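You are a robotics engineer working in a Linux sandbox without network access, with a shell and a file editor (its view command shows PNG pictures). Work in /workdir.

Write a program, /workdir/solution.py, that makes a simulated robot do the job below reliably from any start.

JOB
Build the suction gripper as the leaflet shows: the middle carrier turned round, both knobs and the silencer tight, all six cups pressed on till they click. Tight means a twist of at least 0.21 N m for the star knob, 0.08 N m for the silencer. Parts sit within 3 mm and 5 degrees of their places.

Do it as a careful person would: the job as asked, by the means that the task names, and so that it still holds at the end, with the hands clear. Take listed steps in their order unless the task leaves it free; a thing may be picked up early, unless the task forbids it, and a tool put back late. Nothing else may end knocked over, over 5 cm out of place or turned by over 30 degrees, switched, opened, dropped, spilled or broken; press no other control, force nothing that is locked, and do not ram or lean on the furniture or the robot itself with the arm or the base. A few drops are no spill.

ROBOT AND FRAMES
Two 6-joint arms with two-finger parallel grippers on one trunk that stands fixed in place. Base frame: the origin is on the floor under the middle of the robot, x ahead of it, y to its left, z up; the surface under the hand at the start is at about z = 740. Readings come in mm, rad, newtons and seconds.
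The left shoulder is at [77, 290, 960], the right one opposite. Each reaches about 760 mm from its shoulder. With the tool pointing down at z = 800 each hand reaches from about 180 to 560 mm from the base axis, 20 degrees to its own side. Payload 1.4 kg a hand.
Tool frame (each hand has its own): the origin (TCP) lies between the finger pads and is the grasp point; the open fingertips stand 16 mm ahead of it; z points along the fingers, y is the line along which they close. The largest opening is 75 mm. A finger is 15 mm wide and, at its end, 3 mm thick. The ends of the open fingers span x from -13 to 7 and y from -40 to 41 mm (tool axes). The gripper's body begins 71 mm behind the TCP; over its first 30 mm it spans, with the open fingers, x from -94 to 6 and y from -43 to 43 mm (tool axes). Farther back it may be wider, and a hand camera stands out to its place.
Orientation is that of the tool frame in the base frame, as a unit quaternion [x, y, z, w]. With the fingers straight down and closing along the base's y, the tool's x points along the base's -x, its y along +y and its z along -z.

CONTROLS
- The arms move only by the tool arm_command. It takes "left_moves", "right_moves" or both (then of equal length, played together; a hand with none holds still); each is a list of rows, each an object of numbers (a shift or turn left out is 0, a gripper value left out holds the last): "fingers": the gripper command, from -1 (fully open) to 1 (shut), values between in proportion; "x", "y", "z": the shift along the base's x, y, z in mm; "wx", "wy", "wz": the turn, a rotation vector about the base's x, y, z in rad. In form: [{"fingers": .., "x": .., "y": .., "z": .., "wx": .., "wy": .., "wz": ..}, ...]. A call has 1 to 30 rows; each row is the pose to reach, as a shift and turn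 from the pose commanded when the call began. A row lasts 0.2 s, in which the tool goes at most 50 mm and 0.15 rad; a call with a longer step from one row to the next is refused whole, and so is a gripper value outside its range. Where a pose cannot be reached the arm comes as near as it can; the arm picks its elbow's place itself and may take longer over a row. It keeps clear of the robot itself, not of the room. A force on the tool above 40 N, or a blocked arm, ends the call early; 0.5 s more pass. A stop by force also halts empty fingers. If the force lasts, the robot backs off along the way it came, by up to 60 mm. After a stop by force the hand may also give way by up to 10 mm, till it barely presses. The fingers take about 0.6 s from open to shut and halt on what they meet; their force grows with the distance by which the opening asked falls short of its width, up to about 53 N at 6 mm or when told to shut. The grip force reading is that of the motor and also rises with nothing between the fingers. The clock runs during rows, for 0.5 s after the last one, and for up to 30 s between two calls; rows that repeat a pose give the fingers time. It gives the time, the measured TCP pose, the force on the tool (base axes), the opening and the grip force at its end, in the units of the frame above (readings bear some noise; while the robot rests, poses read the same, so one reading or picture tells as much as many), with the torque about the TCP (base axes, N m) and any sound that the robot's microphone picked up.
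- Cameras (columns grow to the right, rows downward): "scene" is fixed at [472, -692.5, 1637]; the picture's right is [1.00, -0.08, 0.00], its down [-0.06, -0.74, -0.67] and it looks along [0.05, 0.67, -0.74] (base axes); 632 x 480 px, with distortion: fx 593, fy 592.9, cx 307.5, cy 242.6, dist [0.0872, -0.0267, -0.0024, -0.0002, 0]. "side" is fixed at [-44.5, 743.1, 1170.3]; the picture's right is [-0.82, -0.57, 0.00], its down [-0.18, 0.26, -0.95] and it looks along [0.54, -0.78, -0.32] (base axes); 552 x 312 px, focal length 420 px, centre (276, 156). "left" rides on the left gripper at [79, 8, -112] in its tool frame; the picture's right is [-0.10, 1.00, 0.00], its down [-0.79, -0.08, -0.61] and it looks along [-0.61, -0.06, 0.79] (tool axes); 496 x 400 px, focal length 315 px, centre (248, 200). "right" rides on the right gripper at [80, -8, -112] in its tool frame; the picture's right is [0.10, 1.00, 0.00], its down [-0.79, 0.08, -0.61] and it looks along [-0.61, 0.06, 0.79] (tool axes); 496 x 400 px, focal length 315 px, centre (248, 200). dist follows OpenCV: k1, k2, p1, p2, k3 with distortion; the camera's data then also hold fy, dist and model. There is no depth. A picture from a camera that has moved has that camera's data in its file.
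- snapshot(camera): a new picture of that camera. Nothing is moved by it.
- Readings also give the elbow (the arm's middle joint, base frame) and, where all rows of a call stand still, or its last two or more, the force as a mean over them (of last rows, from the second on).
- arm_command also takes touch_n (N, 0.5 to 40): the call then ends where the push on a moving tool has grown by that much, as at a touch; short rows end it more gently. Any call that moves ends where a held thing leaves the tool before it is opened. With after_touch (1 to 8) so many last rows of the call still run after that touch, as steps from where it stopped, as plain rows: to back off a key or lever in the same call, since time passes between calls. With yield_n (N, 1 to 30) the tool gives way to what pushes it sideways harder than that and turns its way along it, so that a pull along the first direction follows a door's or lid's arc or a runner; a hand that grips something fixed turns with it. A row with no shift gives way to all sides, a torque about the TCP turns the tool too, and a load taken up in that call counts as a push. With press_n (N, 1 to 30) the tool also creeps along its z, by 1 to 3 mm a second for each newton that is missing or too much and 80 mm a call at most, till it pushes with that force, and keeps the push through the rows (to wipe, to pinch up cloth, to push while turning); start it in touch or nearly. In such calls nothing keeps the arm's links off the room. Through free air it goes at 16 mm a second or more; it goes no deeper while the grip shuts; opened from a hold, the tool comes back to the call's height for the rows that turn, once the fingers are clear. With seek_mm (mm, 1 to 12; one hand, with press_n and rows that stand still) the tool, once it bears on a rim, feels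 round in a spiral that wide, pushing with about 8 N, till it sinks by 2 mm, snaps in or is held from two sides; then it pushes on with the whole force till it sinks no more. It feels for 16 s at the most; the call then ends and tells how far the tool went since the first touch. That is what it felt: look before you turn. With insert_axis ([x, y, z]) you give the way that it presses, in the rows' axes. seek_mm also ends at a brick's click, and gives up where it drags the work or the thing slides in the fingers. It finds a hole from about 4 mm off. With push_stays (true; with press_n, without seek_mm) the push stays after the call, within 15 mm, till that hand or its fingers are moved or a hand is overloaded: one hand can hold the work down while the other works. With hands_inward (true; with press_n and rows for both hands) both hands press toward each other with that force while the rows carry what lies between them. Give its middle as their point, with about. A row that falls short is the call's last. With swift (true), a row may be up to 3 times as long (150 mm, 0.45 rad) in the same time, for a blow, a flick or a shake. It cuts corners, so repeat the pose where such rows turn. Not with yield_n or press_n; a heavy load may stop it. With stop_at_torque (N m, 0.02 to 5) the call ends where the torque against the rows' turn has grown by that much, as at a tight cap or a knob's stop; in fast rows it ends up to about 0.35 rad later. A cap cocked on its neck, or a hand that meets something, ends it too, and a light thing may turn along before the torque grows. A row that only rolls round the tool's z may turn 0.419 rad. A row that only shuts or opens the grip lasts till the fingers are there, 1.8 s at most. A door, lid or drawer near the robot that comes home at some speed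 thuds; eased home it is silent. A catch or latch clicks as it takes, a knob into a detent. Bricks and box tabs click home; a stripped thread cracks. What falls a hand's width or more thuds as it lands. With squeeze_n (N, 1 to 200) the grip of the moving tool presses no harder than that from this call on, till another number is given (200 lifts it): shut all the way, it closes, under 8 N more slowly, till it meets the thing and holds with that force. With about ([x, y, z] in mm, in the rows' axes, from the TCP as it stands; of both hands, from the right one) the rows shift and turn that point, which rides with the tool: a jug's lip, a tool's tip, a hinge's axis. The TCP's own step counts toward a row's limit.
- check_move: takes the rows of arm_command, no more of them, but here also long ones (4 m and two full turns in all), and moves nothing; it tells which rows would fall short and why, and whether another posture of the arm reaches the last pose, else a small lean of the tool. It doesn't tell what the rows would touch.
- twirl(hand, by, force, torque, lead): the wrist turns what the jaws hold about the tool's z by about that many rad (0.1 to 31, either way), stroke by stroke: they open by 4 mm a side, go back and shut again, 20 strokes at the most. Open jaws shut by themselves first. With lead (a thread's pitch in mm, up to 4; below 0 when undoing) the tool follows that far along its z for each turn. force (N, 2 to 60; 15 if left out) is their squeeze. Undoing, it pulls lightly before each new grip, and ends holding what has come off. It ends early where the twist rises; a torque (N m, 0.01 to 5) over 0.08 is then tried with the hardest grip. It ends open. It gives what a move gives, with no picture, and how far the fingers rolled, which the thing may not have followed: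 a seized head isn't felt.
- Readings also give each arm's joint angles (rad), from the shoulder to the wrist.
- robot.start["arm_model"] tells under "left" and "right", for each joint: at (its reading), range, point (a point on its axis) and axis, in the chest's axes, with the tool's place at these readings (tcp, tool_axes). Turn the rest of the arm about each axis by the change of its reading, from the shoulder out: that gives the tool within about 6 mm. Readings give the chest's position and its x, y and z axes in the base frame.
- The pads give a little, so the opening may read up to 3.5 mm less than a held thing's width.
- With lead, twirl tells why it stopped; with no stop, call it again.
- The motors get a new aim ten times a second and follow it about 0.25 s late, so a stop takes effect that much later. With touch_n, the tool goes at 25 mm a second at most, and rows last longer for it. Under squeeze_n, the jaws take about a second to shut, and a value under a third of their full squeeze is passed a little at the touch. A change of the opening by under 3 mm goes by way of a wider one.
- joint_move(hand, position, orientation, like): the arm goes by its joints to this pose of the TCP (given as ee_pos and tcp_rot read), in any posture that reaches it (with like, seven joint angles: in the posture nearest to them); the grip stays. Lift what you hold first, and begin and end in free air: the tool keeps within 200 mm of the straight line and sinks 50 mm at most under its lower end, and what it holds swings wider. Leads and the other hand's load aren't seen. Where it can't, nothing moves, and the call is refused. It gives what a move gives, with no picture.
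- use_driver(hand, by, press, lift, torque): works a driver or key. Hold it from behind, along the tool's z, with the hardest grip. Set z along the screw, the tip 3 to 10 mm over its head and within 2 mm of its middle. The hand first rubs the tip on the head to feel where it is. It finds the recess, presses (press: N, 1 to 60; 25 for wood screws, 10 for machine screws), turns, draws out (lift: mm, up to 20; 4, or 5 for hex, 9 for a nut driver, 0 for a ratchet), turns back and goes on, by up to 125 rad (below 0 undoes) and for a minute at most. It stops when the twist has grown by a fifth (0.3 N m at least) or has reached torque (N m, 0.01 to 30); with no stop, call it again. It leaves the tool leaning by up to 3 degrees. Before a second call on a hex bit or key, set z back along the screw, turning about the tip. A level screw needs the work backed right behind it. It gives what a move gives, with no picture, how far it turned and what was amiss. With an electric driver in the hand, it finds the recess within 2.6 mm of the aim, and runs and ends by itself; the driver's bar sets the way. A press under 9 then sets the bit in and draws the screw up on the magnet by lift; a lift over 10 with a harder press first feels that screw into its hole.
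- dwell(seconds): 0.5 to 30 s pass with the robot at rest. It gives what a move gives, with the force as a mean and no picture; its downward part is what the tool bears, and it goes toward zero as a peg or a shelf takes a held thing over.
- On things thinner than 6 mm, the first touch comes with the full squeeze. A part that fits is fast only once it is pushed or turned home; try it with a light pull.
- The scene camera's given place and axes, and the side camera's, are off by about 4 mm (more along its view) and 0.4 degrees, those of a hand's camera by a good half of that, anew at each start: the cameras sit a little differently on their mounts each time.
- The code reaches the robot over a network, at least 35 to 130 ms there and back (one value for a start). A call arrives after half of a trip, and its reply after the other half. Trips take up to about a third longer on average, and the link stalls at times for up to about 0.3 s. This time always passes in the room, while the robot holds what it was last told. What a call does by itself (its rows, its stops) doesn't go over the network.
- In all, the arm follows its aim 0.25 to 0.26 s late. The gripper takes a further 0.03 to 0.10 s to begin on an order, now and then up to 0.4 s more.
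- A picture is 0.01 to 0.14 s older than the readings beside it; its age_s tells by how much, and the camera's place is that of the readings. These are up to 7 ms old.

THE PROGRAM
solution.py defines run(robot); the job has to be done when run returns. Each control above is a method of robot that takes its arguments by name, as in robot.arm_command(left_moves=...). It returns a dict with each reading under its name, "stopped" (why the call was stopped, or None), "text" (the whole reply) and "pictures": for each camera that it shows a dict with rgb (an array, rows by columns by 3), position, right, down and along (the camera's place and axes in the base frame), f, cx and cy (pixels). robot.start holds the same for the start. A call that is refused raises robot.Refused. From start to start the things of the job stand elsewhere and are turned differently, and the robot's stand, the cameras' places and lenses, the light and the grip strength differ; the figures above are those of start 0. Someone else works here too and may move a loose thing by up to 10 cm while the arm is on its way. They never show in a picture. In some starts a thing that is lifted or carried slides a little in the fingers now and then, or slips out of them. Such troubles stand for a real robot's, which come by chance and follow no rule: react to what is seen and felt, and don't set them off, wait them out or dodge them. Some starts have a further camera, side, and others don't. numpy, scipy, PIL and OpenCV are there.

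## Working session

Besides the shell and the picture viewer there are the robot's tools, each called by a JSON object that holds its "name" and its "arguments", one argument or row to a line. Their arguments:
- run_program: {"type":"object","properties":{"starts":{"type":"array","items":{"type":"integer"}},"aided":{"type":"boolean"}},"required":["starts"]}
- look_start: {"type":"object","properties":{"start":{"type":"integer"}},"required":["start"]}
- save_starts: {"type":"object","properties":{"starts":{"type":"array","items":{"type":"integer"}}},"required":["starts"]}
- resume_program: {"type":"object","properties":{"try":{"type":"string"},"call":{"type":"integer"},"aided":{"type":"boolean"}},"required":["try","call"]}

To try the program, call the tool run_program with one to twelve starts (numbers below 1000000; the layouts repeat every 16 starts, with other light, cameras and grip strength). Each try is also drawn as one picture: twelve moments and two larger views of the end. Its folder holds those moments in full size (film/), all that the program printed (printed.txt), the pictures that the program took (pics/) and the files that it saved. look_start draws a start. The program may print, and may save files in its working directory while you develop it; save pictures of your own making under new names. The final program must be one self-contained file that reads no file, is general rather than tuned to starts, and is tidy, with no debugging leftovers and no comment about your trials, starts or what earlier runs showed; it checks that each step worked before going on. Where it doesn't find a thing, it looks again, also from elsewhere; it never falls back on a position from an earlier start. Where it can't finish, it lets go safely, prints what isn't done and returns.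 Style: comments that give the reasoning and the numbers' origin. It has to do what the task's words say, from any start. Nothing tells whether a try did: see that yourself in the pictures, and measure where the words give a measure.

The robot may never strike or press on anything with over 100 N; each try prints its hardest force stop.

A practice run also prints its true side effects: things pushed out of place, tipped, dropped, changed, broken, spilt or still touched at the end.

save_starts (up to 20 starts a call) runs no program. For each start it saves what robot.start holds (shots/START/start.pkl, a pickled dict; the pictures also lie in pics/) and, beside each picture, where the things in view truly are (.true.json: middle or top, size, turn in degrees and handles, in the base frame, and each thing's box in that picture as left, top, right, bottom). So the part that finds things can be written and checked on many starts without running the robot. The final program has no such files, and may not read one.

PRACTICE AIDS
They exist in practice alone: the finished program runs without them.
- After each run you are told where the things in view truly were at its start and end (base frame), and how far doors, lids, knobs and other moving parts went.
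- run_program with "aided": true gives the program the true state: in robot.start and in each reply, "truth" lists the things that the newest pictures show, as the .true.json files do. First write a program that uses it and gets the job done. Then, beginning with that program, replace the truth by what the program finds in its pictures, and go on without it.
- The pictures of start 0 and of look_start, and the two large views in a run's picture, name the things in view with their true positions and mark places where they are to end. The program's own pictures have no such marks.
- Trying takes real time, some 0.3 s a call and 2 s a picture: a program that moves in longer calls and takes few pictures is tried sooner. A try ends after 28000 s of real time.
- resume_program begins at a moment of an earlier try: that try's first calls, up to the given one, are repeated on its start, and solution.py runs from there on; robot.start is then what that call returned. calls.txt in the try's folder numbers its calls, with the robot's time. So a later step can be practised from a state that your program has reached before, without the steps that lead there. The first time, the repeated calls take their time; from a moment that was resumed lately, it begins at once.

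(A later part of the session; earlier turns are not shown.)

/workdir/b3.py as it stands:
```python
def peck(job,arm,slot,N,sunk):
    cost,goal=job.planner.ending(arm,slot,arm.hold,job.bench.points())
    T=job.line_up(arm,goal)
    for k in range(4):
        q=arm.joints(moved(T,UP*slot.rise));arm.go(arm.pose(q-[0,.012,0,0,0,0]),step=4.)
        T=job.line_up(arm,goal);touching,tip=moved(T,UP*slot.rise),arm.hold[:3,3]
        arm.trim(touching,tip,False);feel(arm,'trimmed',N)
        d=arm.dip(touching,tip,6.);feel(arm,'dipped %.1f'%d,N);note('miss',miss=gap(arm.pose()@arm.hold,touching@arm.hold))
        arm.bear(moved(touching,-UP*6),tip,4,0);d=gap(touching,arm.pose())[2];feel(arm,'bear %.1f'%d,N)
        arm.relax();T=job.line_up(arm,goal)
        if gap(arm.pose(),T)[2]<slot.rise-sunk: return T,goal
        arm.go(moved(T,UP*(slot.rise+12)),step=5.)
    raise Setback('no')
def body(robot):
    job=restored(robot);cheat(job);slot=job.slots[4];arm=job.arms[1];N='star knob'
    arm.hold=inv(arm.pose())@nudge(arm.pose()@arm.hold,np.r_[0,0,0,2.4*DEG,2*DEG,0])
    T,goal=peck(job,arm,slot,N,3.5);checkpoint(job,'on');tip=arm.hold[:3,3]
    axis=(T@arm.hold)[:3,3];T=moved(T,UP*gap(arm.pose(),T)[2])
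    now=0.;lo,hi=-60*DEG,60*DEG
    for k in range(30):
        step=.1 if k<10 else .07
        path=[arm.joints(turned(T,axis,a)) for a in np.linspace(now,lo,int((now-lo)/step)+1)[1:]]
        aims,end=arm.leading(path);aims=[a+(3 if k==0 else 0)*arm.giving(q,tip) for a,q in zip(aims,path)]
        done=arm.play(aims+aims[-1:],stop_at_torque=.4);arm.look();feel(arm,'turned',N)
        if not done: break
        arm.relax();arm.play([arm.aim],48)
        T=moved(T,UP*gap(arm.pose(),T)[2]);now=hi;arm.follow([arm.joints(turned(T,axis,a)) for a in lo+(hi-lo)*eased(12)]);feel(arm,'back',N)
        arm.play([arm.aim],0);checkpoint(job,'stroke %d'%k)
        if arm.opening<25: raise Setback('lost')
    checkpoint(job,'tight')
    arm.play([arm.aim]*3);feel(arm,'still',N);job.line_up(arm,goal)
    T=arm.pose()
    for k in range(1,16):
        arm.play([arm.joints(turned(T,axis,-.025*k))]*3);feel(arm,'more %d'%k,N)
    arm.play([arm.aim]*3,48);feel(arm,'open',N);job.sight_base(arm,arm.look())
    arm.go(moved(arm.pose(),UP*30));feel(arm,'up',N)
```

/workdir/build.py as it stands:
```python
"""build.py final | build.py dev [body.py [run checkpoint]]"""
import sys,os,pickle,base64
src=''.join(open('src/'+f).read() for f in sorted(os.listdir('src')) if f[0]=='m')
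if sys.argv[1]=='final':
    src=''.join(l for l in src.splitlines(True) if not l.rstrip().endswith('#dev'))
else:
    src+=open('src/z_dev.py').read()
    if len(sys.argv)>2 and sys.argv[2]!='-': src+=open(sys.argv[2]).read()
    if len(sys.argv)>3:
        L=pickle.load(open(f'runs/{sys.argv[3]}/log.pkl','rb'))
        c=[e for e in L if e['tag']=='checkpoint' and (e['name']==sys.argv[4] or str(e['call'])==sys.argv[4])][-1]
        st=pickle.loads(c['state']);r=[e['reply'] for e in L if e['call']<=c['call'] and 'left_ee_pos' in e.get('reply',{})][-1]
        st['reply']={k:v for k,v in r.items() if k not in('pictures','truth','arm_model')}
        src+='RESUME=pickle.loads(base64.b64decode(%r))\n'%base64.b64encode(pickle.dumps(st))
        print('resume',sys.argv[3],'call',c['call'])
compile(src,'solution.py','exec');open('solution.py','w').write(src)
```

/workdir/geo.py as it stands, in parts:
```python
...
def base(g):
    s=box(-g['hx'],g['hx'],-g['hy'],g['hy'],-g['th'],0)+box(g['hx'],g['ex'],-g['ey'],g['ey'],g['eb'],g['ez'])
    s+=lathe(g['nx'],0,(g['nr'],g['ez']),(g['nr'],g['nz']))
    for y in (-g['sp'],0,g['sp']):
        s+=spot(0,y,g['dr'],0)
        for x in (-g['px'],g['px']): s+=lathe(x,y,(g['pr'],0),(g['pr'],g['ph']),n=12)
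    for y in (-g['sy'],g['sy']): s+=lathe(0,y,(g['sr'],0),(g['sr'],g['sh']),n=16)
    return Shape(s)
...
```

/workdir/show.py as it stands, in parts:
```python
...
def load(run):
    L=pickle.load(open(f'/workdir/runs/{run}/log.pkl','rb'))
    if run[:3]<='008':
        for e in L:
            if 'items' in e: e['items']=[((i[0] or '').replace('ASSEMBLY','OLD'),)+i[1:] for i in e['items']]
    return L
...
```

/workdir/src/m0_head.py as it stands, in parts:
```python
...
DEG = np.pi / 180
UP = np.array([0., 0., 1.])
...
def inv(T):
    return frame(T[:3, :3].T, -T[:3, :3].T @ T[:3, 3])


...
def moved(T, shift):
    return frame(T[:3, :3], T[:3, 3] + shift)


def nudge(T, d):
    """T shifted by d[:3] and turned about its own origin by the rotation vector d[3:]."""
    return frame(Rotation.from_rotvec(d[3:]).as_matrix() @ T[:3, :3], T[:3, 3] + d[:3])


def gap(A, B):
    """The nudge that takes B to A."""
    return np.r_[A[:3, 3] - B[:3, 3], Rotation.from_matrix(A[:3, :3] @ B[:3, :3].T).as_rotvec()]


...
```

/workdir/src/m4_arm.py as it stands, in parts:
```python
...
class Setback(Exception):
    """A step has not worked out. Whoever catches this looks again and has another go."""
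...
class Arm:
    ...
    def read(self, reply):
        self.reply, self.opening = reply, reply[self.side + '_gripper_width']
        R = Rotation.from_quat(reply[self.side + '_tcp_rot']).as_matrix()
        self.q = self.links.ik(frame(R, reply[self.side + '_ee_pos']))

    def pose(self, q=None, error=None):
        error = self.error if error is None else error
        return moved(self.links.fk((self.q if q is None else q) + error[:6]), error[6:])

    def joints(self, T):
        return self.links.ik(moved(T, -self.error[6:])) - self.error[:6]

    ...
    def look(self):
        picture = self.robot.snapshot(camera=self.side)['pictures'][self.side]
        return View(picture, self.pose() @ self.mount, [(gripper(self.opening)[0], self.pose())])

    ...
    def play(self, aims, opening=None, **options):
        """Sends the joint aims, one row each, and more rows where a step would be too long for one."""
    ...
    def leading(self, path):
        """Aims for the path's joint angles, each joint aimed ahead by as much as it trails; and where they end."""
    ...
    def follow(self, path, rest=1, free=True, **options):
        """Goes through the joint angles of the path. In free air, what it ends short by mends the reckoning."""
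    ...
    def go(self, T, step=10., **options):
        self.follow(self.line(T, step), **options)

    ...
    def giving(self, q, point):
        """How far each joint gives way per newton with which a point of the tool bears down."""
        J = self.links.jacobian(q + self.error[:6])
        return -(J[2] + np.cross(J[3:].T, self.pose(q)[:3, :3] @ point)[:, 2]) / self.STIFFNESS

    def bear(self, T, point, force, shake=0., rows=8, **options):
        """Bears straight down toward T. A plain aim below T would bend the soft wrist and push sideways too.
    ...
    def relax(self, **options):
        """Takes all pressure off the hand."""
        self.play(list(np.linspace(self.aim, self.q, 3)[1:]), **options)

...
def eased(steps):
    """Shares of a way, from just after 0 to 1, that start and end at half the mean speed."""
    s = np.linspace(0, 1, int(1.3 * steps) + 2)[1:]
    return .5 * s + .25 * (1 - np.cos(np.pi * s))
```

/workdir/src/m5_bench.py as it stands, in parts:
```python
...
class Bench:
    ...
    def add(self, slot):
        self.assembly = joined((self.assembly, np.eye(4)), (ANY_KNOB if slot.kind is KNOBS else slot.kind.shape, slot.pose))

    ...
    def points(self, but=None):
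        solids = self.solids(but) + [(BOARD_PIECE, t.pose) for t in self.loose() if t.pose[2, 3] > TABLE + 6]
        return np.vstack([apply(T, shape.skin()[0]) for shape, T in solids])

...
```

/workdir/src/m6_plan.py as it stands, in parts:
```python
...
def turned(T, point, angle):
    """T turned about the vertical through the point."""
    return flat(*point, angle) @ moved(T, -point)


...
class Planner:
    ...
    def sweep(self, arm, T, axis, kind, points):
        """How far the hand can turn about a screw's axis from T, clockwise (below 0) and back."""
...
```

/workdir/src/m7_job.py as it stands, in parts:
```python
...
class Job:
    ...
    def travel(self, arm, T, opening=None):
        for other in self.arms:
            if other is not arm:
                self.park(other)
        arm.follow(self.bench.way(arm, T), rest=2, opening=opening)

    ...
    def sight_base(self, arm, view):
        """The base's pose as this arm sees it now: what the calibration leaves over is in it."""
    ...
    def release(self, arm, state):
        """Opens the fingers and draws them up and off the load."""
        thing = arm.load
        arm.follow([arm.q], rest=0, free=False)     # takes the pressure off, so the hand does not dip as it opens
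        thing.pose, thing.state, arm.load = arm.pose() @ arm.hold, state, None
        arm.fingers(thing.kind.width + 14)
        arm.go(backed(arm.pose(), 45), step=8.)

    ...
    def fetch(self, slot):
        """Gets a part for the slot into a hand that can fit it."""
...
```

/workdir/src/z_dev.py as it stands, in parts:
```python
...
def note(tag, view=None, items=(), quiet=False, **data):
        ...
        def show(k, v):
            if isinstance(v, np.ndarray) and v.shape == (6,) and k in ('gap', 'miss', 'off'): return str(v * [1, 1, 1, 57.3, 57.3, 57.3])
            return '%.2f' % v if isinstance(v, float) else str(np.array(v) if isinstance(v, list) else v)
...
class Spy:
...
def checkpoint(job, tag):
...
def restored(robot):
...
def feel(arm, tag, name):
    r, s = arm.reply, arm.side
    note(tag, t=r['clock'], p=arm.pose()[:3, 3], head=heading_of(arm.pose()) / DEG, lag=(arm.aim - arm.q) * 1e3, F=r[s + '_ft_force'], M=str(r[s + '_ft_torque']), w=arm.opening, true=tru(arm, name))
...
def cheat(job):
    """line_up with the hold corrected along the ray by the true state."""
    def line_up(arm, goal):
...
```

```bash
cd /workdir; grep -v "== stroke" runs/012_start9/lines.txt | cut -c1-230 | sed 's/   */ /g' | tail -n +8
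```

```text
198 off off=[-1.6 -1.5 13.5 0.3 0.3 0. ]
204 trimmed t=377.00 p=[500.8 -55.5 856.8] head=28.17 lag=[ 2.6 14.2 8.8 12.6 -4.1 -6.1] F=[-5.6 -3.4 0.6] M=[0.05, -0.05, 0.03] w=28.70 true=[499.0, -60.0, 851.0] yaw -1 tilt 3
205 dipped 2.6 t=378.70 p=[501.5 -55.7 855.4] head=28.06 lag=[ 2.1 23.8 4.7 6.4 -2.6 -1.3] F=[-5.1 -2.3 -0.6] M=[-0.02, 0.0, -0.01] w=28.70 true=[499.0, -60.0, 849.0] yaw -1 tilt 3
205 miss miss=[ 0.6 0.1 -2.6 0.5 0.1 0. ]
206 bear 6.1 t=381.30 p=[501.3 -55.6 851.8] head=27.96 lag=[ 8. 39.4 30.8 14.6 -14.4 -1.9] F=[4.7 1.3 7. ] M=[0.4, 0.46, 0.07] w=28.80 true=[500.0, -60.0, 846.0] yaw -2 tilt 0
208 in hand (0.71 155 0.47) gap=[-2. -0. 2.3 1. -1.7 1.7]
208 base (0.74 1383 0.00) gap=[ 1.3 2.1 -2.3 -0.1 -0.3 0.2]
208 cheat along=-1.66 perp=[-0.8 0.2 -0.8]
208 off off=[0.8 0.1 7.6 0.7 0. 0. ]
208 == on (24 s)
209 >> stopped in row 10 (right hand): the torque grew by the amount asked; the commanded pose is now the measured one | stopped in row 10 (right hand): the torque grew by the amount asked; the commanded pose is now the measured
210 turned t=387.10 p=[502.5 -57.5 852.5] head=-20.92 lag=[0. 0. 0. 0. 0. 0.] F=[4.8 3.8 1.9] M=[0.12, -0.15, -0.09] w=28.70 true=[500.0, -60.0, 846.0] yaw -51 tilt 0
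210 == tight (29 s)
211 still t=388.60 p=[502.5 -57.5 852.4] head=-20.92 lag=[ 0. 0. -0.4 0.4 0. 0. ] F=[3.3 2. 1.2] M=[0.29, -0.12, -0.04] w=28.70 true=[500.0, -60.0, 846.0] yaw -51 tilt 0
212 in hand (0.68 150 0.44) gap=[-2. 0.2 2.4 0.3 -2.2 0.3]
212 base (0.79 1165 0.00) gap=[ 0.4 1.2 -3. -0.2 -0.4 0.6]
212 cheat along=-1.95 perp=[-0.6 0.2 -0.7]
212 off off=[0.4 0.1 7.6 0.4 0.8 0. ]
213 more 1 t=390.90 p=[502.4 -57.5 852.4] head=-21.39 lag=[ -0.3 8.1 -15.7 14.7 -2. -17.1] F=[3.9 1.8 2.7] M=[0.08, 0.01, 0.03] w=28.70 true=[500.0, -60.0, 846.0] yaw -51 tilt 0
214 more 2 t=392.10 p=[502.5 -57.8 852.4] head=-22.57 lag=[ 0.3 12. -23.2 21.1 -3. -22.4] F=[2.2 0.4 1.3] M=[0.09, 0.01, 0.06] w=28.70 true=[500.0, -60.0, 846.0] yaw -52 tilt 0
215 more 3 t=393.40 p=[502.6 -57.8 852.4] head=-23.76 lag=[ -0.1 12.4 -24.2 22.9 -2.3 -26.6] F=[-5.5 -4.4 -1.6] M=[0.18, -0.16, 0.07] w=28.80 true=[500.0, -60.0, 846.0] yaw -53 tilt 0
216 more 4 t=394.60 p=[502.5 -57.6 852.3] head=-25.56 lag=[ -0.3 11. -21.6 19.9 -1.9 -19.6] F=[-7.7 -6.3 -3. ] M=[0.54, -0.55, 0.13] w=28.80 true=[500.0, -60.0, 846.0] yaw -55 tilt 0
217 more 5 t=395.90 p=[502.3 -57.7 852.3] head=-27.09 lag=[ -0.1 15.9 -30.9 26.3 -2.1 -18. ] F=[-7.4 -5.1 -2.4] M=[0.34, -0.24, 0.13] w=28.80 true=[500.0, -60.0, 846.0] yaw -57 tilt 0
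218 more 6 t=397.10 p=[502.4 -57.8 852.3] head=-28.75 lag=[ 0.3 14.2 -27.8 23.6 -2.3 -14.3] F=[-8.3 -5.9 -2.8] M=[0.57, -0.51, 0.09] w=28.80 true=[500.0, -60.0, 846.0] yaw -59 tilt 0
219 more 7 t=398.40 p=[502.5 -57.7 852.3] head=-30.08 lag=[ 0.8 9.5 -18.8 17.5 -4. -16.4] F=[-7.8 -5.5 -1.6] M=[0.7, -0.57, 0.09] w=28.80 true=[500.0, -60.0, 846.0] yaw -60 tilt 0
220 more 8 t=399.60 p=[502.4 -57.7 852.3] head=-31.66 lag=[ 0.8 8.8 -17.2 15.5 -3.9 -13.6] F=[-5.3 -4.2 -1. ] M=[0.36, -0.34, 0.05] w=29.10 true=[500.0, -60.0, 846.0] yaw -61 tilt 0
221 more 9 t=400.90 p=[502.2 -57.8 852.4] head=-32.86 lag=[ 0.1 17.6 -33.8 27.4 -2.7 -17.5] F=[ 0.7 -0.5 -0.2] M=[0.1, 0.12, 0.06] w=29.10 true=[500.0, -60.0, 846.0] yaw -63 tilt 0
222 more 10 t=402.10 p=[502.2 -57.8 852.4] head=-34.19 lag=[ 0.7 12.7 -24.6 21.4 -4.4 -19.6] F=[-6.8 -4.8 -2. ] M=[0.28, -0.22, 0.07] w=29.10 true=[500.0, -60.0, 846.0] yaw -64 tilt 0
223 more 11 t=403.40 p=[502.1 -57.9 852.4] head=-35.28 lag=[ 0.6 18.5 -35.8 29.9 -4.4 -25.8] F=[1.1 0.9 0.5] M=[0.09, 0.03, 0.08] w=28.50 true=[500.0, -60.0, 846.0] yaw -65 tilt 0
224 more 12 t=404.60 p=[502.1 -58.2 852.3] head=-37.17 lag=[ 0.7 15.8 -31.2 24.7 -2.5 -17.8] F=[-6.6 -4.4 -1.5] M=[0.33, -0.22, 0.09] w=28.50 true=[500.0, -60.0, 846.0] yaw -67 tilt 0
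225 more 13 t=405.90 p=[502. -58.1 852.3] head=-38.65 lag=[ 0.6 15.2 -29.8 23.1 -2.5 -16.9] F=[-7. -4.4 -2.4] M=[0.32, -0.17, 0.05] w=28.50 true=[500.0, -60.0, 846.0] yaw -69 tilt 0
226 more 14 t=407.10 p=[501.7 -58.3 852.4] head=-40.37 lag=[ 0.3 19.5 -37.9 26.7 -0.8 -11.5] F=[4. 1.5 1.8] M=[0.07, 0.12, 0.07] w=28.50 true=[500.0, -60.0, 846.0] yaw -70 tilt 0
227 more 15 t=408.40 p=[501.9 -58.3 852.4] head=-41.42 lag=[ 0.1 16.4 -32.2 24.5 -0.5 -18.4] F=[-0.6 -1.4 0.7] M=[0.22, -0.17, 0.05] w=28.50 true=[500.0, -60.0, 846.0] yaw -71 tilt 0
228 open t=409.90 p=[502.1 -58.1 851.3] head=-41.65 lag=[ -0.3 10.8 -25.6 21.2 0.6 -13.9] F=[2.6 0.2 1.3] M=[0.03, 0.03, 0.06] w=47.80 true=[500.0, -60.0, 846.0] yaw -72 tilt 0
229 base (0.76 1258 0.00) gap=[ 0.2 0.9 -3. -0.2 -0.6 0.6]
230 up t=412.20 p=[501.2 -58.6 876.1] head=-41.56 lag=[ -0.2 24. -17. 17. 0.5 -7.8] F=[-3.1 -1.5 -1.2] M=[0.01, -0.01, -0.01] w=47.80 true=[500.0, -60.0, 846.0] yaw -72 tilt 0
```

```bash
cd /workdir; export OMP_NUM_THREADS=1; python3 - <<'E'
s=open('b3.py').read()
s=s[:s.index("    now=0.;lo,hi")]+'''    now=0.;lo,hi=-50*DEG,70*DEG;tight=False
    for k in range(40):
        z=[t for t in arm.reply.get('truth',[]) if t['name']==N and t['centre'][2]>800][0]['centre'][2] if k==0 else z
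        path=[arm.joints(turned(T,axis,a)) for a in np.linspace(now,lo,int((now-lo)/.1)+1)[1:]]
        aims,end=arm.leading(path);aims=[a+(3 if k==0 else 0)*arm.giving(q,tip) for a,q in zip(aims,path)]
        n=30 if z>840 else 2
        for i in range(0,len(aims),n):
            arm.play(aims[i:i+n]+aims[i:i+n][-1:])
            if n==2 and abs(arm.aim-arm.q)[5]>.035: tight=True;break
        arm.look();feel(arm,'turned',N);z=[t for t in arm.reply.get('truth',[]) if t['name']==N and t['centre'][2]>800][0]['centre'][2]
        if tight: break
        arm.relax();arm.play([arm.aim],48)
        T=moved(T,UP*(z+6.5-T[2,3]));now=hi;arm.follow([arm.joints(turned(T,axis,a)) for a in lo+(hi-lo)*eased(12)])
        arm.play([arm.aim],0);checkpoint(job,'stroke %d'%k)
        if arm.opening<25: raise Setback('lost')
    checkpoint(job,'tight')
    arm.relax();arm.play([arm.aim]*3);feel(arm,'still',N);job.line_up(arm,goal)
    T=arm.pose()
    for k in range(1,20):
        arm.play([arm.joints(turned(T,axis,-.02*k))]*3);feel(arm,'more %d'%k,N)
    arm.relax();arm.play([arm.aim]*3,48);feel(arm,'open',N);job.sight_base(arm,arm.look())
    arm.go(moved(arm.pose(),UP*30));feel(arm,'up',N)
'''
open('b3.py','w').write(s)
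E
python3 build.py dev b3.py 008_start9 195
```

```text
resume 008_start9 call 195
```

{"name": "resume_program", "arguments": {
  "try": "008_start9",
  "call": 195,
  "aided": true
}}

```text
start 9: the program ran to its end; ended at 838 s after 268 calls; force stops 0; side effects: none; picture: runs/013_start9/film.png
truly, at the start (base frame, mm): cup carrier middle [359.0, 170.0, 766.0], turned -35.0 degrees; cup carrier middle [419.0, 284.0, 766.0], turned -1.0 degrees; cup carrier middle [521.0, 210.0, 766.0], turned 26.0 degrees; clamp bar middle [666.0, 213.0, 746.0], turned -78.0 degrees; large suction cup middle [498.0, -164.0, 762.0], turned -120.0 degrees; small suction cup middle [457.0, -140.0, 759.0], turned -120.0 degrees; large suction cup middle [475.0, -203.0, 762.0], turned -120.0 degrees; small suction cup middle [434.0, -179.0, 759.0], turned -120.0 degrees; large suction cup middle [453.0, -242.0, 762.0], turned -120.0 degrees; small suction cup middle [411.0, -218.0, 759.0], turned -120.0 degrees; star knob middle [583.0, -87.0, 751.0], turned -75.0 degrees; star knob middle [586.0, -219.0, 751.0], turned -57.0 degrees; silencer middle [611.0, -164.0, 762.0], turned -125.0 degrees; peg board middle [455.0, -191.0, 748.0], turned -120.0 degrees
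truly, at the end (base frame, mm): cup carrier middle [500.0, 30.0, 826.0], turned -180.0 degrees; cup carrier middle [500.0, -21.0, 826.0], turned 0.0 degrees; cup carrier middle [500.0, 80.0, 826.0], turned 1.0 degrees; clamp bar middle [500.0, 29.0, 830.0], turned -90.0 degrees; large suction cup middle [498.0, -164.0, 762.0], turned -120.0 degrees; small suction cup middle [457.0, -140.0, 759.0], turned -120.0 degrees; large suction cup middle [475.0, -203.0, 762.0], turned -120.0 degrees; small suction cup middle [434.0, -179.0, 759.0], turned -120.0 degrees; large suction cup middle [453.0, -242.0, 762.0], turned -120.0 degrees; small suction cup middle [411.0, -218.0, 759.0], turned -120.0 degrees; star knob middle [583.0, -87.0, 751.0], turned -75.0 degrees; star knob middle [500.0, -60.0, 836.0], turned -4.0 degrees; silencer middle [611.0, -164.0, 762.0], turned -125.0 degrees; peg board middle [455.0, -191.0, 748.0], turned -120.0 degrees; gripper leaflet middle [821.0, -14.0, 873.0], turned -92.0 degrees
calls 463 real 456 s
```

```bash
cd /workdir; grep -v "== stroke" runs/013_start9/lines.txt | cut -c1-230 | sed 's/   */ /g' | tail -n +12
```

```text
202 bear 5.5 t=377.10 p=[501.1 -55.5 851.7] head=27.81 lag=[ 2.8 45.3 19.3 24.7 -1.8 -1. ] F=[-1.6 -2.8 4.5] M=[0.55, 0.2, 0.07] w=28.90 true=[500.0, -60.0, 846.0] yaw -2 tilt 0
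204 in hand (0.70 155 0.50) gap=[-2.3 0. 3. 0.8 -1.7 1.7]
204 base (0.73 1371 0.00) gap=[ 1. 2.5 -2.6 -0.1 -0.4 0.2]
204 cheat along=-1.84 perp=[-0.9 0.2 -0.8]
204 off off=[ 0.8 0.1 7.6 0.5 -0. 0. ]
204 == on (21 s)
206 turned t=381.50 p=[502.2 -57.2 851.9] head=-22.65 lag=[ 9. 36. -3.8 16.1 -12.6 -5.2] F=[-8.4 -6.5 0. ] M=[0.92, -0.35, 0.03] w=28.90 true=[500.0, -60.0, 846.0] yaw -52 tilt 0
212 turned t=395.90 p=[504.6 -58.3 854.2] head=-23.40 lag=[11. 12.9 5.5 0.9 -7.8 5.6] F=[-7.3 -7.8 0.2] M=[0.85, -0.41, 0.04] w=28.70 true=[500.0, -60.0, 846.0] yaw -174 tilt 0
218 turned t=410.20 p=[503.8 -57.9 853.4] head=-22.67 lag=[ 9.7 18.5 -8.5 11.9 -10.2 -6.1] F=[-1.6 -1.6 0.5] M=[0.31, 0.02, 0.08] w=28.50 true=[500.0, -60.0, 845.0] yaw 66 tilt 0
224 turned t=425.40 p=[503.3 -58. 852.3] head=-23.06 lag=[ 7.6 22.4 -16.4 14.9 -3.8 2. ] F=[ 1.8 -0.3 0.8] M=[0.49, -0.19, 0.06] w=28.50 true=[500.0, -60.0, 845.0] yaw -55 tilt 0
230 turned t=439.60 p=[503.9 -58.1 849.7] head=-22.97 lag=[ 8.7 11.6 -6.1 11.6 -5.1 -0.4] F=[-6.7 -5.1 0. ] M=[0.34, -0.14, 0.0] w=28.60 true=[500.0, -60.0, 845.0] yaw -174 tilt 0
236 turned t=454.00 p=[504.2 -58.2 850.8] head=-23.10 lag=[ 9.2 5. 10.8 -1.8 -4.9 1.5] F=[-8.8 -7.6 -0.7] M=[0.86, -0.44, 0.09] w=28.80 true=[500.0, -60.0, 844.0] yaw 65 tilt 0
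242 turned t=468.30 p=[503.9 -58. 850.6] head=-22.74 lag=[ 8. 8.8 6.6 0.7 -4. -4. ] F=[-12.6 -9.1 -1.2] M=[0.75, -0.41, 0.09] w=28.70 true=[500.0, -60.0, 844.0] yaw -54 tilt 0
248 turned t=482.80 p=[503.2 -57.9 851.2] head=-22.57 lag=[ 9.4 14.9 -2.1 5. -11.3 -7.1] F=[-2.8 -2.8 0.5] M=[0.48, -0.03, 0.06] w=28.30 true=[500.0, -60.0, 843.0] yaw -175 tilt 0
254 turned t=497.70 p=[504.9 -58.2 849.7] head=-22.84 lag=[10.3 3.3 17.5 -4.6 -7. -4.1] F=[6.6 0.9 1.1] M=[0.73, -0.32, 0.07] w=28.60 true=[500.0, -60.0, 843.0] yaw 65 tilt 0
260 turned t=512.90 p=[503.6 -58.2 850.3] head=-22.71 lag=[ 10.4 8.7 10.1 -3.9 -11.2 -5.7] F=[ 1. -1.8 1.3] M=[0.39, -0.07, 0.03] w=28.60 true=[500.0, -60.0, 842.0] yaw -54 tilt 0
266 turned t=528.00 p=[503.9 -57.9 848.8] head=-22.80 lag=[ 10.7 8.2 9. -1.3 -12.6 -4.1] F=[ 1.9 -0.9 0.8] M=[0.6, -0.06, 0.11] w=28.70 true=[500.0, -60.0, 842.0] yaw -174 tilt 0
272 turned t=541.90 p=[503.4 -58.1 848.2] head=-22.82 lag=[ 10.5 7. 9.1 -3.1 -12.4 -3.5] F=[-6.4 -6.1 -0.2] M=[0.35, -0.01, 0.05] w=28.70 true=[500.0, -60.0, 842.0] yaw 66 tilt 0
278 turned t=556.60 p=[503.9 -58.1 848.3] head=-22.84 lag=[ 9.6 6.7 9.8 -1.9 -8.2 -3.1] F=[-6.5 -6.2 -0.2] M=[0.69, -0.27, 0.05] w=28.80 true=[500.0, -60.0, 841.0] yaw -54 tilt 0
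284 turned t=571.40 p=[502.5 -57.6 847.6] head=-22.53 lag=[ 10.1 12.8 -0.2 1.9 -17.1 -7.4] F=[-7.4 -6.9 -0.7] M=[0.68, -0.12, 0.05] w=28.70 true=[500.0, -60.0, 841.0] yaw -174 tilt 0
290 turned t=585.80 p=[503.7 -57.9 848.2] head=-22.89 lag=[ 11.5 9.4 8.5 -2.3 -15.4 -2.7] F=[-4.3 -4.7 -0.8] M=[0.85, -0.39, 0.07] w=28.80 true=[500.0, -60.0, 840.0] yaw 66 tilt 0
305 turned t=608.00 p=[503.2 -58. 846.5] head=-23.13 lag=[ 10.9 14.9 -4.8 6.3 -13.6 2. ] F=[-7.4 -6.5 0.1] M=[0.58, -0.13, 0.03] w=28.50 true=[500.0, -60.0, 840.0] yaw -54 tilt 0
320 turned t=630.30 p=[502.9 -57.5 845.3] head=-23.20 lag=[ 9.2 -8. 34.6 -23.7 -11.4 5.2] F=[-13.1 -10.9 -0.2] M=[1.09, -0.58, 0.09] w=28.90 true=[500.0, -60.0, 840.0] yaw -172 tilt 0
335 turned t=652.20 p=[503.6 -58. 846.7] head=-23.04 lag=[ 10.3 12.8 -0.1 4.1 -10.8 0.4] F=[-6.5 -5.9 0.6] M=[0.79, -0.49, 0.05] w=28.80 true=[500.0, -60.0, 839.0] yaw 67 tilt 0
350 turned t=674.30 p=[504. -58.3 844.4] head=-23.13 lag=[ 12.5 3.2 13.3 -4.1 -15.2 0.7] F=[-6.5 -5.6 -0.6] M=[0.73, -0.24, 0.08] w=28.60 true=[500.0, -60.0, 839.0] yaw -53 tilt 0
365 turned t=696.80 p=[502.5 -57.6 845.2] head=-22.93 lag=[ 9.4 7.7 7.8 -4.8 -13.4 0. ] F=[-10.2 -8.3 -0.6] M=[0.86, -0.36, 0.07] w=28.90 true=[500.0, -60.0, 838.0] yaw -174 tilt 0
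380 turned t=719.20 p=[503.4 -57.6 844.5] head=-23.17 lag=[ 9.9 5.2 13.7 -7. -11.8 3.6] F=[-8.7 -7.5 -0.7] M=[0.96, -0.37, 0.04] w=28.60 true=[500.0, -60.0, 838.0] yaw 66 tilt 0
395 turned t=742.10 p=[503.5 -57.8 844.6] head=-22.55 lag=[ 9.3 20. -14.5 16.6 -10.2 -7.7] F=[ 2.9 -1.1 2.3] M=[0.82, -0.28, 0.08] w=28.80 true=[500.0, -60.0, 837.0] yaw -54 tilt 0
410 turned t=764.20 p=[504.1 -58.2 843. ] head=-23.09 lag=[ 13.5 7.4 7.8 0.2 -18.3 -0.4] F=[-12.9 -11.1 -0.5] M=[0.88, -0.29, 0.14] w=28.90 true=[500.0, -60.0, 837.0] yaw -174 tilt 0
425 turned t=786.50 p=[504. -58.3 842.9] head=-22.65 lag=[ 13.2 8.4 5.3 2.8 -18.6 -8.2] F=[-5.4 -6.2 -0.6] M=[0.75, -0.26, 0.11] w=28.70 true=[500.0, -60.0, 837.0] yaw 67 tilt 0
437 turned t=804.40 p=[501.3 -55.7 843.6] head=20.50 lag=[ 6.5 19.2 -12.8 15.9 -46.3 -122.6] F=[-3.2 -6.6 0.3] M=[0.62, 0.36, 1.27] w=29.60 true=[500.0, -60.0, 836.0] yaw -4 tilt 0
437 == tight (424 s)
439 still t=806.90 p=[501.5 -55.9 843.9] head=21.01 lag=[ 1.5 1.9 -2.4 2.4 -5.3 -9.2] F=[3.7 0.6 1.5] M=[0.15, 0.15, 0.18] w=29.60 true=[500.0, -60.0, 836.0] yaw -4 tilt 0
440 in hand (0.64 154 0.40) gap=[-1.9 -0.1 3.7 -0.5 -2. -4.1]
440 base (0.53 921 0.00) gap=[ 0.6 2.1 -2.7 -0.2 -0.1 0.4]
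440 cheat along=-2.29 perp=[-0.6 0.2 -0.6]
440 off off=[ 0.6 -0. -2.6 0. 0. -0. ]
441 more 1 t=809.50 p=[501.5 -55.9 843.9] head=21.02 lag=[ 0.9 2.6 -4.9 4.9 -8.1 -19.8] F=[1.9 0.7 0.9] M=[0.26, 0.15, 0.29] w=29.60 true=[500.0, -60.0, 836.0] yaw -4 tilt 0
442 more 2 t=810.70 p=[501.5 -55.9 843.9] head=21.02 lag=[ 1.2 4.3 -8.3 8.6 -14.2 -39.3] F=[3.4 0. 0.9] M=[0.25, 0.24, 0.42] w=29.60 true=[500.0, -60.0, 836.0] yaw -4 tilt 0
443 more 3 t=812.00 p=[501.5 -55.9 843.8] head=20.88 lag=[ 0.3 4.3 -8.9 9.8 -15.8 -56.1] F=[ 1. -1.5 -0.1] M=[0.27, 0.17, 0.56] w=29.60 true=[500.0, -60.0, 836.0] yaw -4 tilt 0
444 more 4 t=813.20 p=[501.6 -56.1 843.8] head=20.76 lag=[ 1.1 6.3 -12.7 13.9 -21.6 -74.2] F=[-1.1 -1.8 0.2] M=[0.32, 0.18, 0.73] w=29.60 true=[500.0, -60.0, 836.0] yaw -4 tilt 0
445 more 5 t=814.50 p=[501.6 -55.8 843.8] head=20.65 lag=[ 0.9 7.5 -15.1 17.3 -27. -91.3] F=[-5. -6. -0.6] M=[0.36, 0.27, 0.94] w=29.60 true=[500.0, -60.0, 836.0] yaw -4 tilt 0
446 more 6 t=815.80 p=[501.6 -55.9 843.8] head=20.52 lag=[ 1.4 9.4 -18.8 21.3 -32.7 -108.8] F=[-1.8 -4.8 -0.1] M=[0.39, 0.27, 1.08] w=29.60 true=[500.0, -60.0, 836.0] yaw -4 tilt 0
447 more 7 t=817.00 p=[501.6 -55.9 843.8] head=20.32 lag=[ 2.4 12.4 -24.5 27.2 -40. -125. ] F=[-3.3 -5.7 -2.1] M=[0.47, 0.3, 1.27] w=29.60 true=[500.0, -60.0, 836.0] yaw -4 tilt 0
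448 more 8 t=818.20 p=[501.7 -55.8 843.8] head=19.84 lag=[ 2.5 10.3 -20.7 25.1 -43.4 -136.3] F=[-3.2 -5.4 -1.9] M=[0.45, 0.32, 1.37] w=29.40 true=[500.0, -60.0, 836.0] yaw -4 tilt 0
449 more 9 t=819.50 p=[501.8 -55.8 843.9] head=19.25 lag=[ 2.8 8.6 -17.2 23. -46.5 -145.9] F=[-4.6 -6.4 -2. ] M=[0.42, 0.36, 1.42] w=29.50 true=[500.0, -60.0, 836.0] yaw -4 tilt 0
450 more 10 t=820.70 p=[502.2 -55.7 843.8] head=17.97 lag=[ 3.1 4.4 -9.2 18. -46. -143.9] F=[-3.8 -5.8 -2. ] M=[0.46, 0.36, 1.39] w=30.00 true=[500.0, -60.0, 836.0] yaw -4 tilt 0
451 more 11 t=822.00 p=[502.5 -55.6 843.9] head=16.90 lag=[ 3. 8.3 -16.6 26.2 -45.8 -145.6] F=[-1.6 -5.4 -2. ] M=[0.4, 0.48, 1.46] w=30.20 true=[500.0, -60.0, 836.0] yaw -4 tilt 0
452 more 12 t=823.20 p=[502.9 -55.5 843.9] head=15.28 lag=[ 3.1 8.3 -16.8 28.6 -42.9 -137.9] F=[-3.5 -6. -1.6] M=[0.41, 0.36, 1.33] w=30.40 true=[500.0, -60.0, 836.0] yaw -4 tilt 0
453 more 13 t=824.50 p=[503. -55.4 843.9] head=14.00 lag=[ 3.2 11.1 -22.3 34.3 -42.7 -135.9] F=[-2.8 -5.2 -2.5] M=[0.39, 0.39, 1.32] w=30.70 true=[500.0, -60.0, 836.0] yaw -4 tilt 0
454 more 14 t=825.70 p=[503.5 -55.4 843.9] head=12.35 lag=[ 3.1 7.5 -15.7 30.2 -38.8 -127.8] F=[ 3.2 -3. -0.5] M=[0.32, 0.44, 1.29] w=30.70 true=[500.0, -60.0, 836.0] yaw -4 tilt 0
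455 more 15 t=827.00 p=[504.1 -55.2 843.8] head=10.97 lag=[ 3.8 5.3 -12. 29.9 -39.1 -124.2] F=[-3.6 -6.3 -2.7] M=[0.45, 0.32, 1.2] w=30.70 true=[500.0, -60.0, 836.0] yaw -4 tilt 0
456 more 16 t=828.20 p=[504.4 -55.2 843.8] head=9.91 lag=[ 3.8 3.4 -8.7 29. -38.4 -126.1] F=[-4.2 -6.5 -1. ] M=[0.53, 0.27, 1.18] w=30.80 true=[500.0, -60.0, 836.0] yaw -4 tilt 0
457 more 17 t=829.50 p=[504.9 -55.4 843.9] head=8.15 lag=[ 4.1 0.5 -2.5 24.6 -34.2 -116.5] F=[-3.4 -6.7 -2.2] M=[0.63, 0.3, 1.19] w=31.30 true=[500.0, -60.0, 836.0] yaw -4 tilt 0
458 more 18 t=830.70 p=[505.2 -55.4 844. ] head=6.88 lag=[ 4.4 3.1 -7.2 29.8 -33.8 -115. ] F=[-1.1 -3.7 -1. ] M=[0.54, 0.34, 1.13] w=31.30 true=[500.0, -60.0, 836.0] yaw -4 tilt 0
459 more 19 t=832.00 p=[505.5 -55.5 843.9] head=5.96 lag=[ 4.6 5.8 -13. 36.5 -34.1 -119.4] F=[-3. -5.2 -2.1] M=[0.41, 0.35, 1.14] w=31.40 true=[500.0, -60.0, 836.0] yaw -4 tilt 0
461 open t=835.40 p=[506.4 -56.9 844.1] head=6.88 lag=[ 3.6 -1.3 3.2 -1. -5.7 -19.2] F=[-0.2 0. 0.3] M=[0.07, -0.03, -0.01] w=48.30 true=[500.0, -60.0, 836.0] yaw -4 tilt 0
462 base (0.59 986 0.00) gap=[ 0.9 1.1 -2.4 -0.3 0. 0.4]
463 up t=837.70 p=[506.2 -56.8 876.3] head=6.63 lag=[ 2.7 -14. -14. 12.2 -3. -4.7] F=[ 4.3 2.7 -0.1] M=[0.05, -0.01, 0.01] w=48.30 true=[500.0, -60.0, 836.0] yaw -4 tilt 0
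```

```bash
cd /workdir; export OMP_NUM_THREADS=1; python3 show.py 013_start9 -r 305 350 395 462; ls runs/013_start9/film v | head -80
```

```text
runs/013_start9/film:
00_360s.png
01_382s.png
02_425s.png
03_449s.png
04_506s.png
05_536s.png
06_596s.png
07_628s.png
08_697s.png
09_735s.png
10_816s.png
11_838s.png

v:
a.png
b.png
c.png
m0.png
m1.png
m2.png
m3.png
s0.png
s1.png
s10.png
s11.png
s12.png
s13.png
s14.png
s15.png
s2.png
s3.png
s4.png
s5.png
s6.png
s7.png
s8.png
s9.png
```

View /workdir/v/a.png

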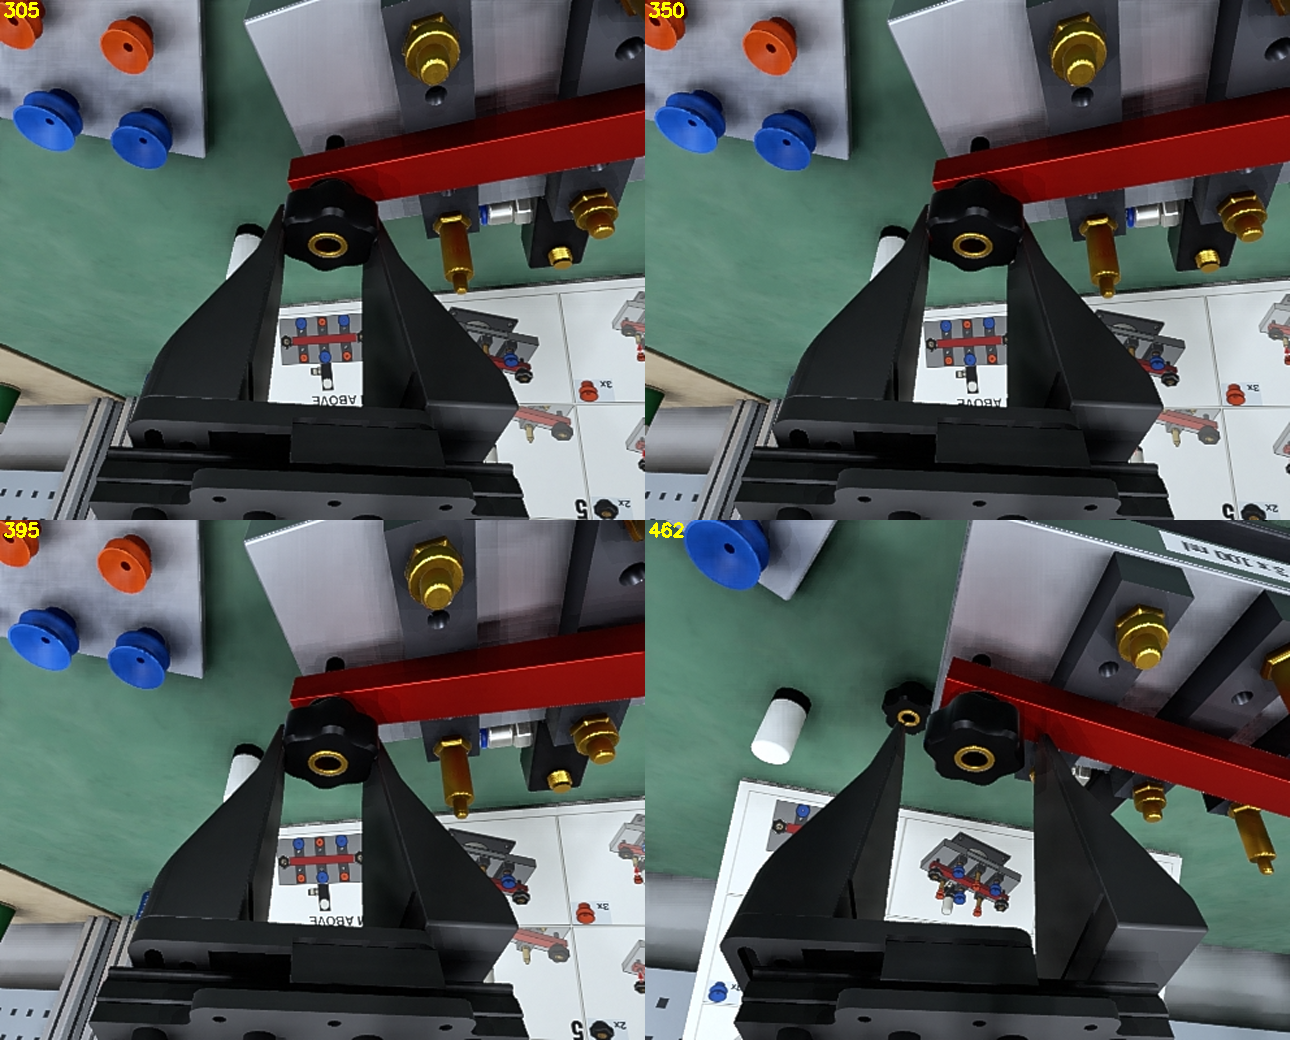

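```bash
cd /workdir; export OMP_NUM_THREADS=1; cat > q2.py <<'E'
from show import *
L=load(sys.argv[1])
for e in L:
    if e['tag']=='call' and e['name']=='snapshot':
        t=e['reply'].get('truth',[])
        print(e['call'],[(x['name'][:5],x['centre'],x['yaw'],x['tilt']) for x in t if x['centre'][2]>800 and x['name'] in sys.argv[2:]])
E
python3 q2.py 013_start9 'clamp bar' 'star knob' | tail -16; python3 - <<'E'
import sys;sys.argv=['x']
exec(open('/workdir/show.py').read().split("if __name__")[0])
L=load('013_start9');print([x for x in [e for e in L if e['tag']=='call' and e['name']=='snapshot'][-1]['reply']['truth'] if x['name']=='star knob'])
E
ls pics | head; ls start0/pics; cat runs/013_start9/printed.txt | tail -3
```

```text
272 [('clamp', [500.0, 29.0, 822.0], -90.0, 0), ('star ', [500.0, -60.0, 842.0], 66.0, 0)]
278 [('clamp', [500.0, 29.0, 822.0], -90.0, 0), ('star ', [500.0, -60.0, 841.0], -54.0, 0)]
284 [('clamp', [500.0, 29.0, 822.0], -90.0, 0), ('star ', [500.0, -60.0, 841.0], -174.0, 0)]
290 [('clamp', [500.0, 29.0, 822.0], -90.0, 0), ('star ', [500.0, -60.0, 840.0], 66.0, 0)]
305 [('clamp', [499.0, 29.0, 822.0], -90.0, 0), ('star ', [500.0, -60.0, 840.0], -54.0, 0)]
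320 [('clamp', [499.0, 29.0, 822.0], -90.0, 0), ('star ', [500.0, -60.0, 840.0], -172.0, 0)]
335 [('clamp', [499.0, 29.0, 822.0], -90.0, 0), ('star ', [500.0, -60.0, 839.0], 67.0, 0)]
350 [('clamp', [499.0, 29.0, 823.0], -90.0, 1), ('star ', [500.0, -60.0, 839.0], -53.0, 0)]
365 [('clamp', [500.0, 29.0, 824.0], -90.0, 2), ('star ', [500.0, -60.0, 838.0], -174.0, 0)]
380 [('clamp', [500.0, 29.0, 825.0], -90.0, 3), ('star ', [500.0, -60.0, 838.0], 66.0, 0)]
395 [('clamp', [500.0, 30.0, 827.0], -90.0, 4), ('star ', [500.0, -60.0, 837.0], -54.0, 0)]
410 [('clamp', [500.0, 30.0, 828.0], -90.0, 6), ('star ', [500.0, -60.0, 837.0], -174.0, 0)]
425 [('clamp', [500.0, 29.0, 829.0], -90.0, 7), ('star ', [500.0, -60.0, 837.0], 67.0, 0)]
437 [('clamp', [500.0, 29.0, 830.0], -90.0, 8), ('star ', [500.0, -60.0, 836.0], -4.0, 0)]
440 [('clamp', [500.0, 29.0, 830.0], -90.0, 8), ('star ', [500.0, -60.0, 836.0], -4.0, 0)]
462 [('clamp', [500.0, 29.0, 830.0], -90.0, 8), ('star ', [500.0, -60.0, 836.0], -4.0, 0)]
[{'name': 'star knob', 'centre': [583.0, -87.0, 751.0], 'size': [29.0, 34.0, 22.0], 'yaw': -75.0, 'tilt': 0, 'foot_top_z': [740.0, 762.0]}, {'name': 'star knob', 'centre': [500.0, -60.0, 836.0], 'size': [29.0, 34.0, 22.0], 'yaw': -4.0, 'tilt': 0, 'foot_top_z': [825.0, 847.0]}]
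000_left.json
000_left.png
000_right.json
000_right.png
000_scene.json
000_scene.png
000_side.json
000_side.png
calls 463 real 456 s
```

View /workdir/runs/013_start9/film.png

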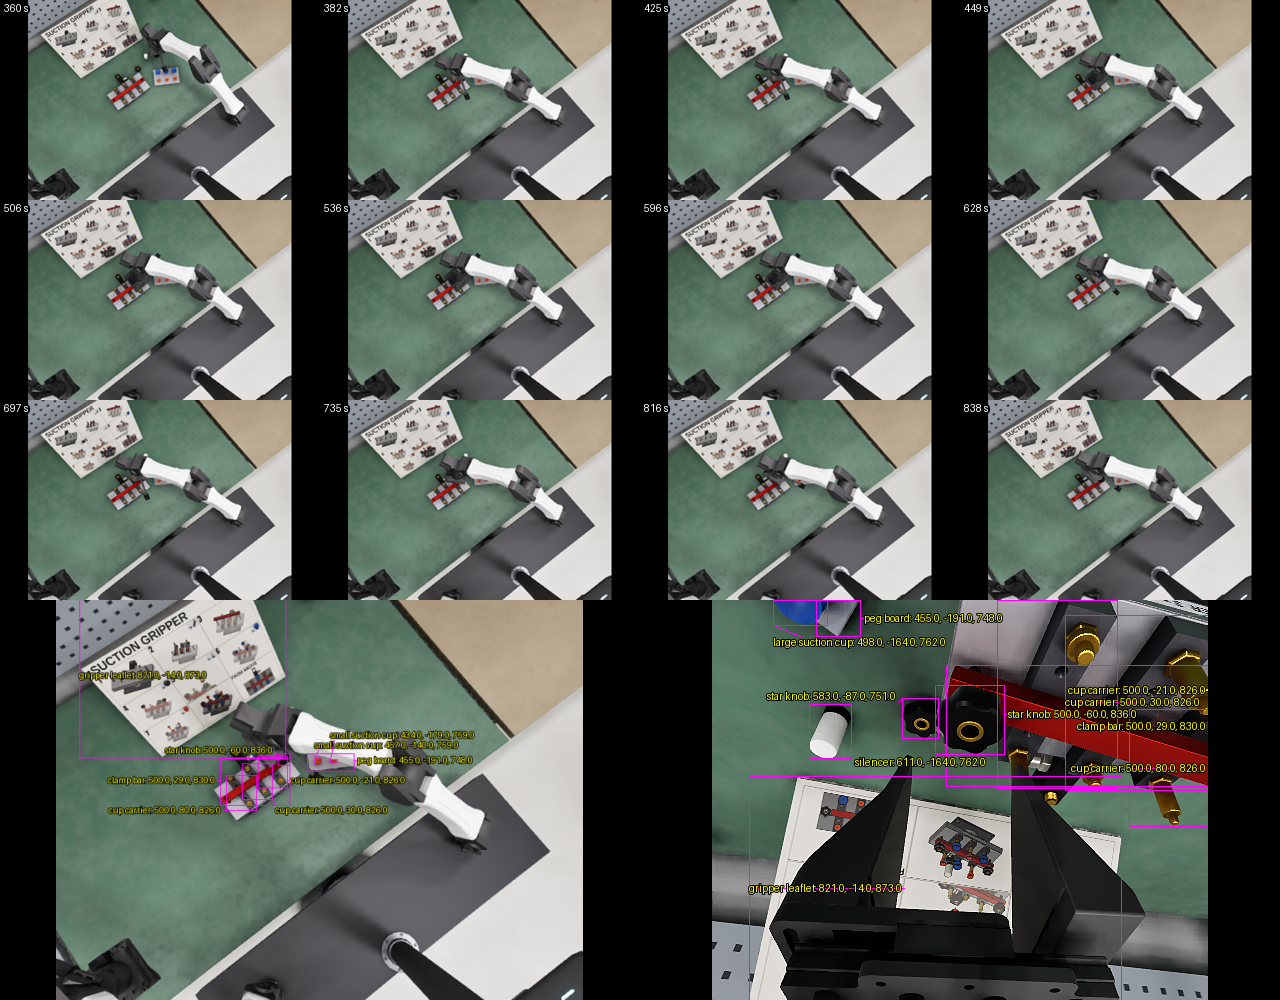

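```bash
cd /workdir; export OMP_NUM_THREADS=1; python3 - <<'E'
s=open('b3.py').read()
s=s[:s.index("def body")].replace("    T=job.line_up(arm,goal)\n    for k in range(4)","    job.travel(arm,moved(job.bench.base@goal@inv(arm.hold),UP*(slot.rise+22)));checkpoint(job,'above '+slot.name);T=job.line_up(arm,goal)\n    for k in range(3)")
s+='''def body(robot):
    job=restored(robot);cheat(job);slot=job.slots[4];arm=job.arms[1];N='star knob'
    arm.hold=inv(arm.pose())@nudge(arm.pose()@arm.hold,np.r_[0,0,0,2.4*DEG,2*DEG,0])
    T,goal=peck(job,arm,slot,N,3.5);slot.thing=arm.load;job.release(arm,'mounted');job.bench.add(slot)
    for slot in (job.slots[9],job.slots[11]):
        N=slot.kind.name;arm=job.fetch(slot)
        T,goal=peck(job,arm,slot,N,0.5);tip=arm.hold[:3,3]
        for f in (6,10,14,18,22,26):
            arm.bear(T,tip,f,rows=3);feel(arm,'bear %d'%f,N);note('keys',k=str([k for k in arm.reply if 'left' not in k and 'right' not in k]),mean=arm.reply.get('right_mean force'))
            if 'click' in arm.reply['text']: break
        arm.relax();job.line_up(arm,goal);feel(arm,'relaxed',N)
        slot.thing=arm.load;job.release(arm,'mounted');job.bench.add(slot);arm.look();feel(arm,'left',N)
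    slot=job.slots[6];N='silencer';arm=job.fetch(slot)
    T,goal=peck(job,arm,slot,N,1.0);tip=arm.hold[:3,3];checkpoint(job,'on silencer')
    axis=(T@arm.hold)[:3,3];pts=job.bench.points();lo,hi=job.planner.sweep(arm,T,axis,slot.kind,pts[pts[:,2]>axis[2]+1.5]);note('sweep',lo=lo/DEG,hi=hi/DEG)
    T=moved(T,UP*gap(arm.pose(),T)[2]);now=0.
    for k in range(45):
        path=[arm.joints(turned(T,axis,a)) for a in np.linspace(now,lo,int((now-lo)/.1)+2)[1:]]
        aims,end=arm.leading(path);aims=[a+(3 if k<2 else 0)*arm.giving(q,tip) for a,q in zip(aims,path)]
        arm.play(aims+aims[-1:],squeeze_n=15)
        if k%3==0 or k<4: arm.look()
        feel(arm,'turned',N)
        if arm.reply[arm.side+'_ft_torque'][2]>.2: break
        arm.relax();arm.play([arm.aim],34)
        T=moved(T,-UP*(hi-lo)/6.28*.9);now=hi;arm.follow([arm.joints(turned(T,axis,a)) for a in lo+(hi-lo)*eased((hi-lo)/.17)])
        arm.play([arm.aim],0)
        if arm.opening<18: raise Setback('lost')
    checkpoint(job,'tight');arm.look()
    for sq in(15,30,200):
        arm.relax();arm.play([arm.aim],34);arm.follow([arm.joints(turned(T,axis,.2))]);arm.play([arm.aim],0,squeeze_n=sq);U=arm.pose()
        for k in range(1,8):
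            arm.play([arm.joints(turned(U,axis,-.025*k))]*2);feel(arm,'more %d %d'%(sq,k),N)
    arm.relax();arm.play([arm.aim]*3,34);feel(arm,'open',N);job.sight_base(arm,arm.look())
    arm.go(moved(arm.pose(),UP*30));feel(arm,'up',N)
'''
open('b4.py','w').write(s)
E
python3 build.py dev b4.py 008_start9 195
```

```text
resume 008_start9 call 195
```

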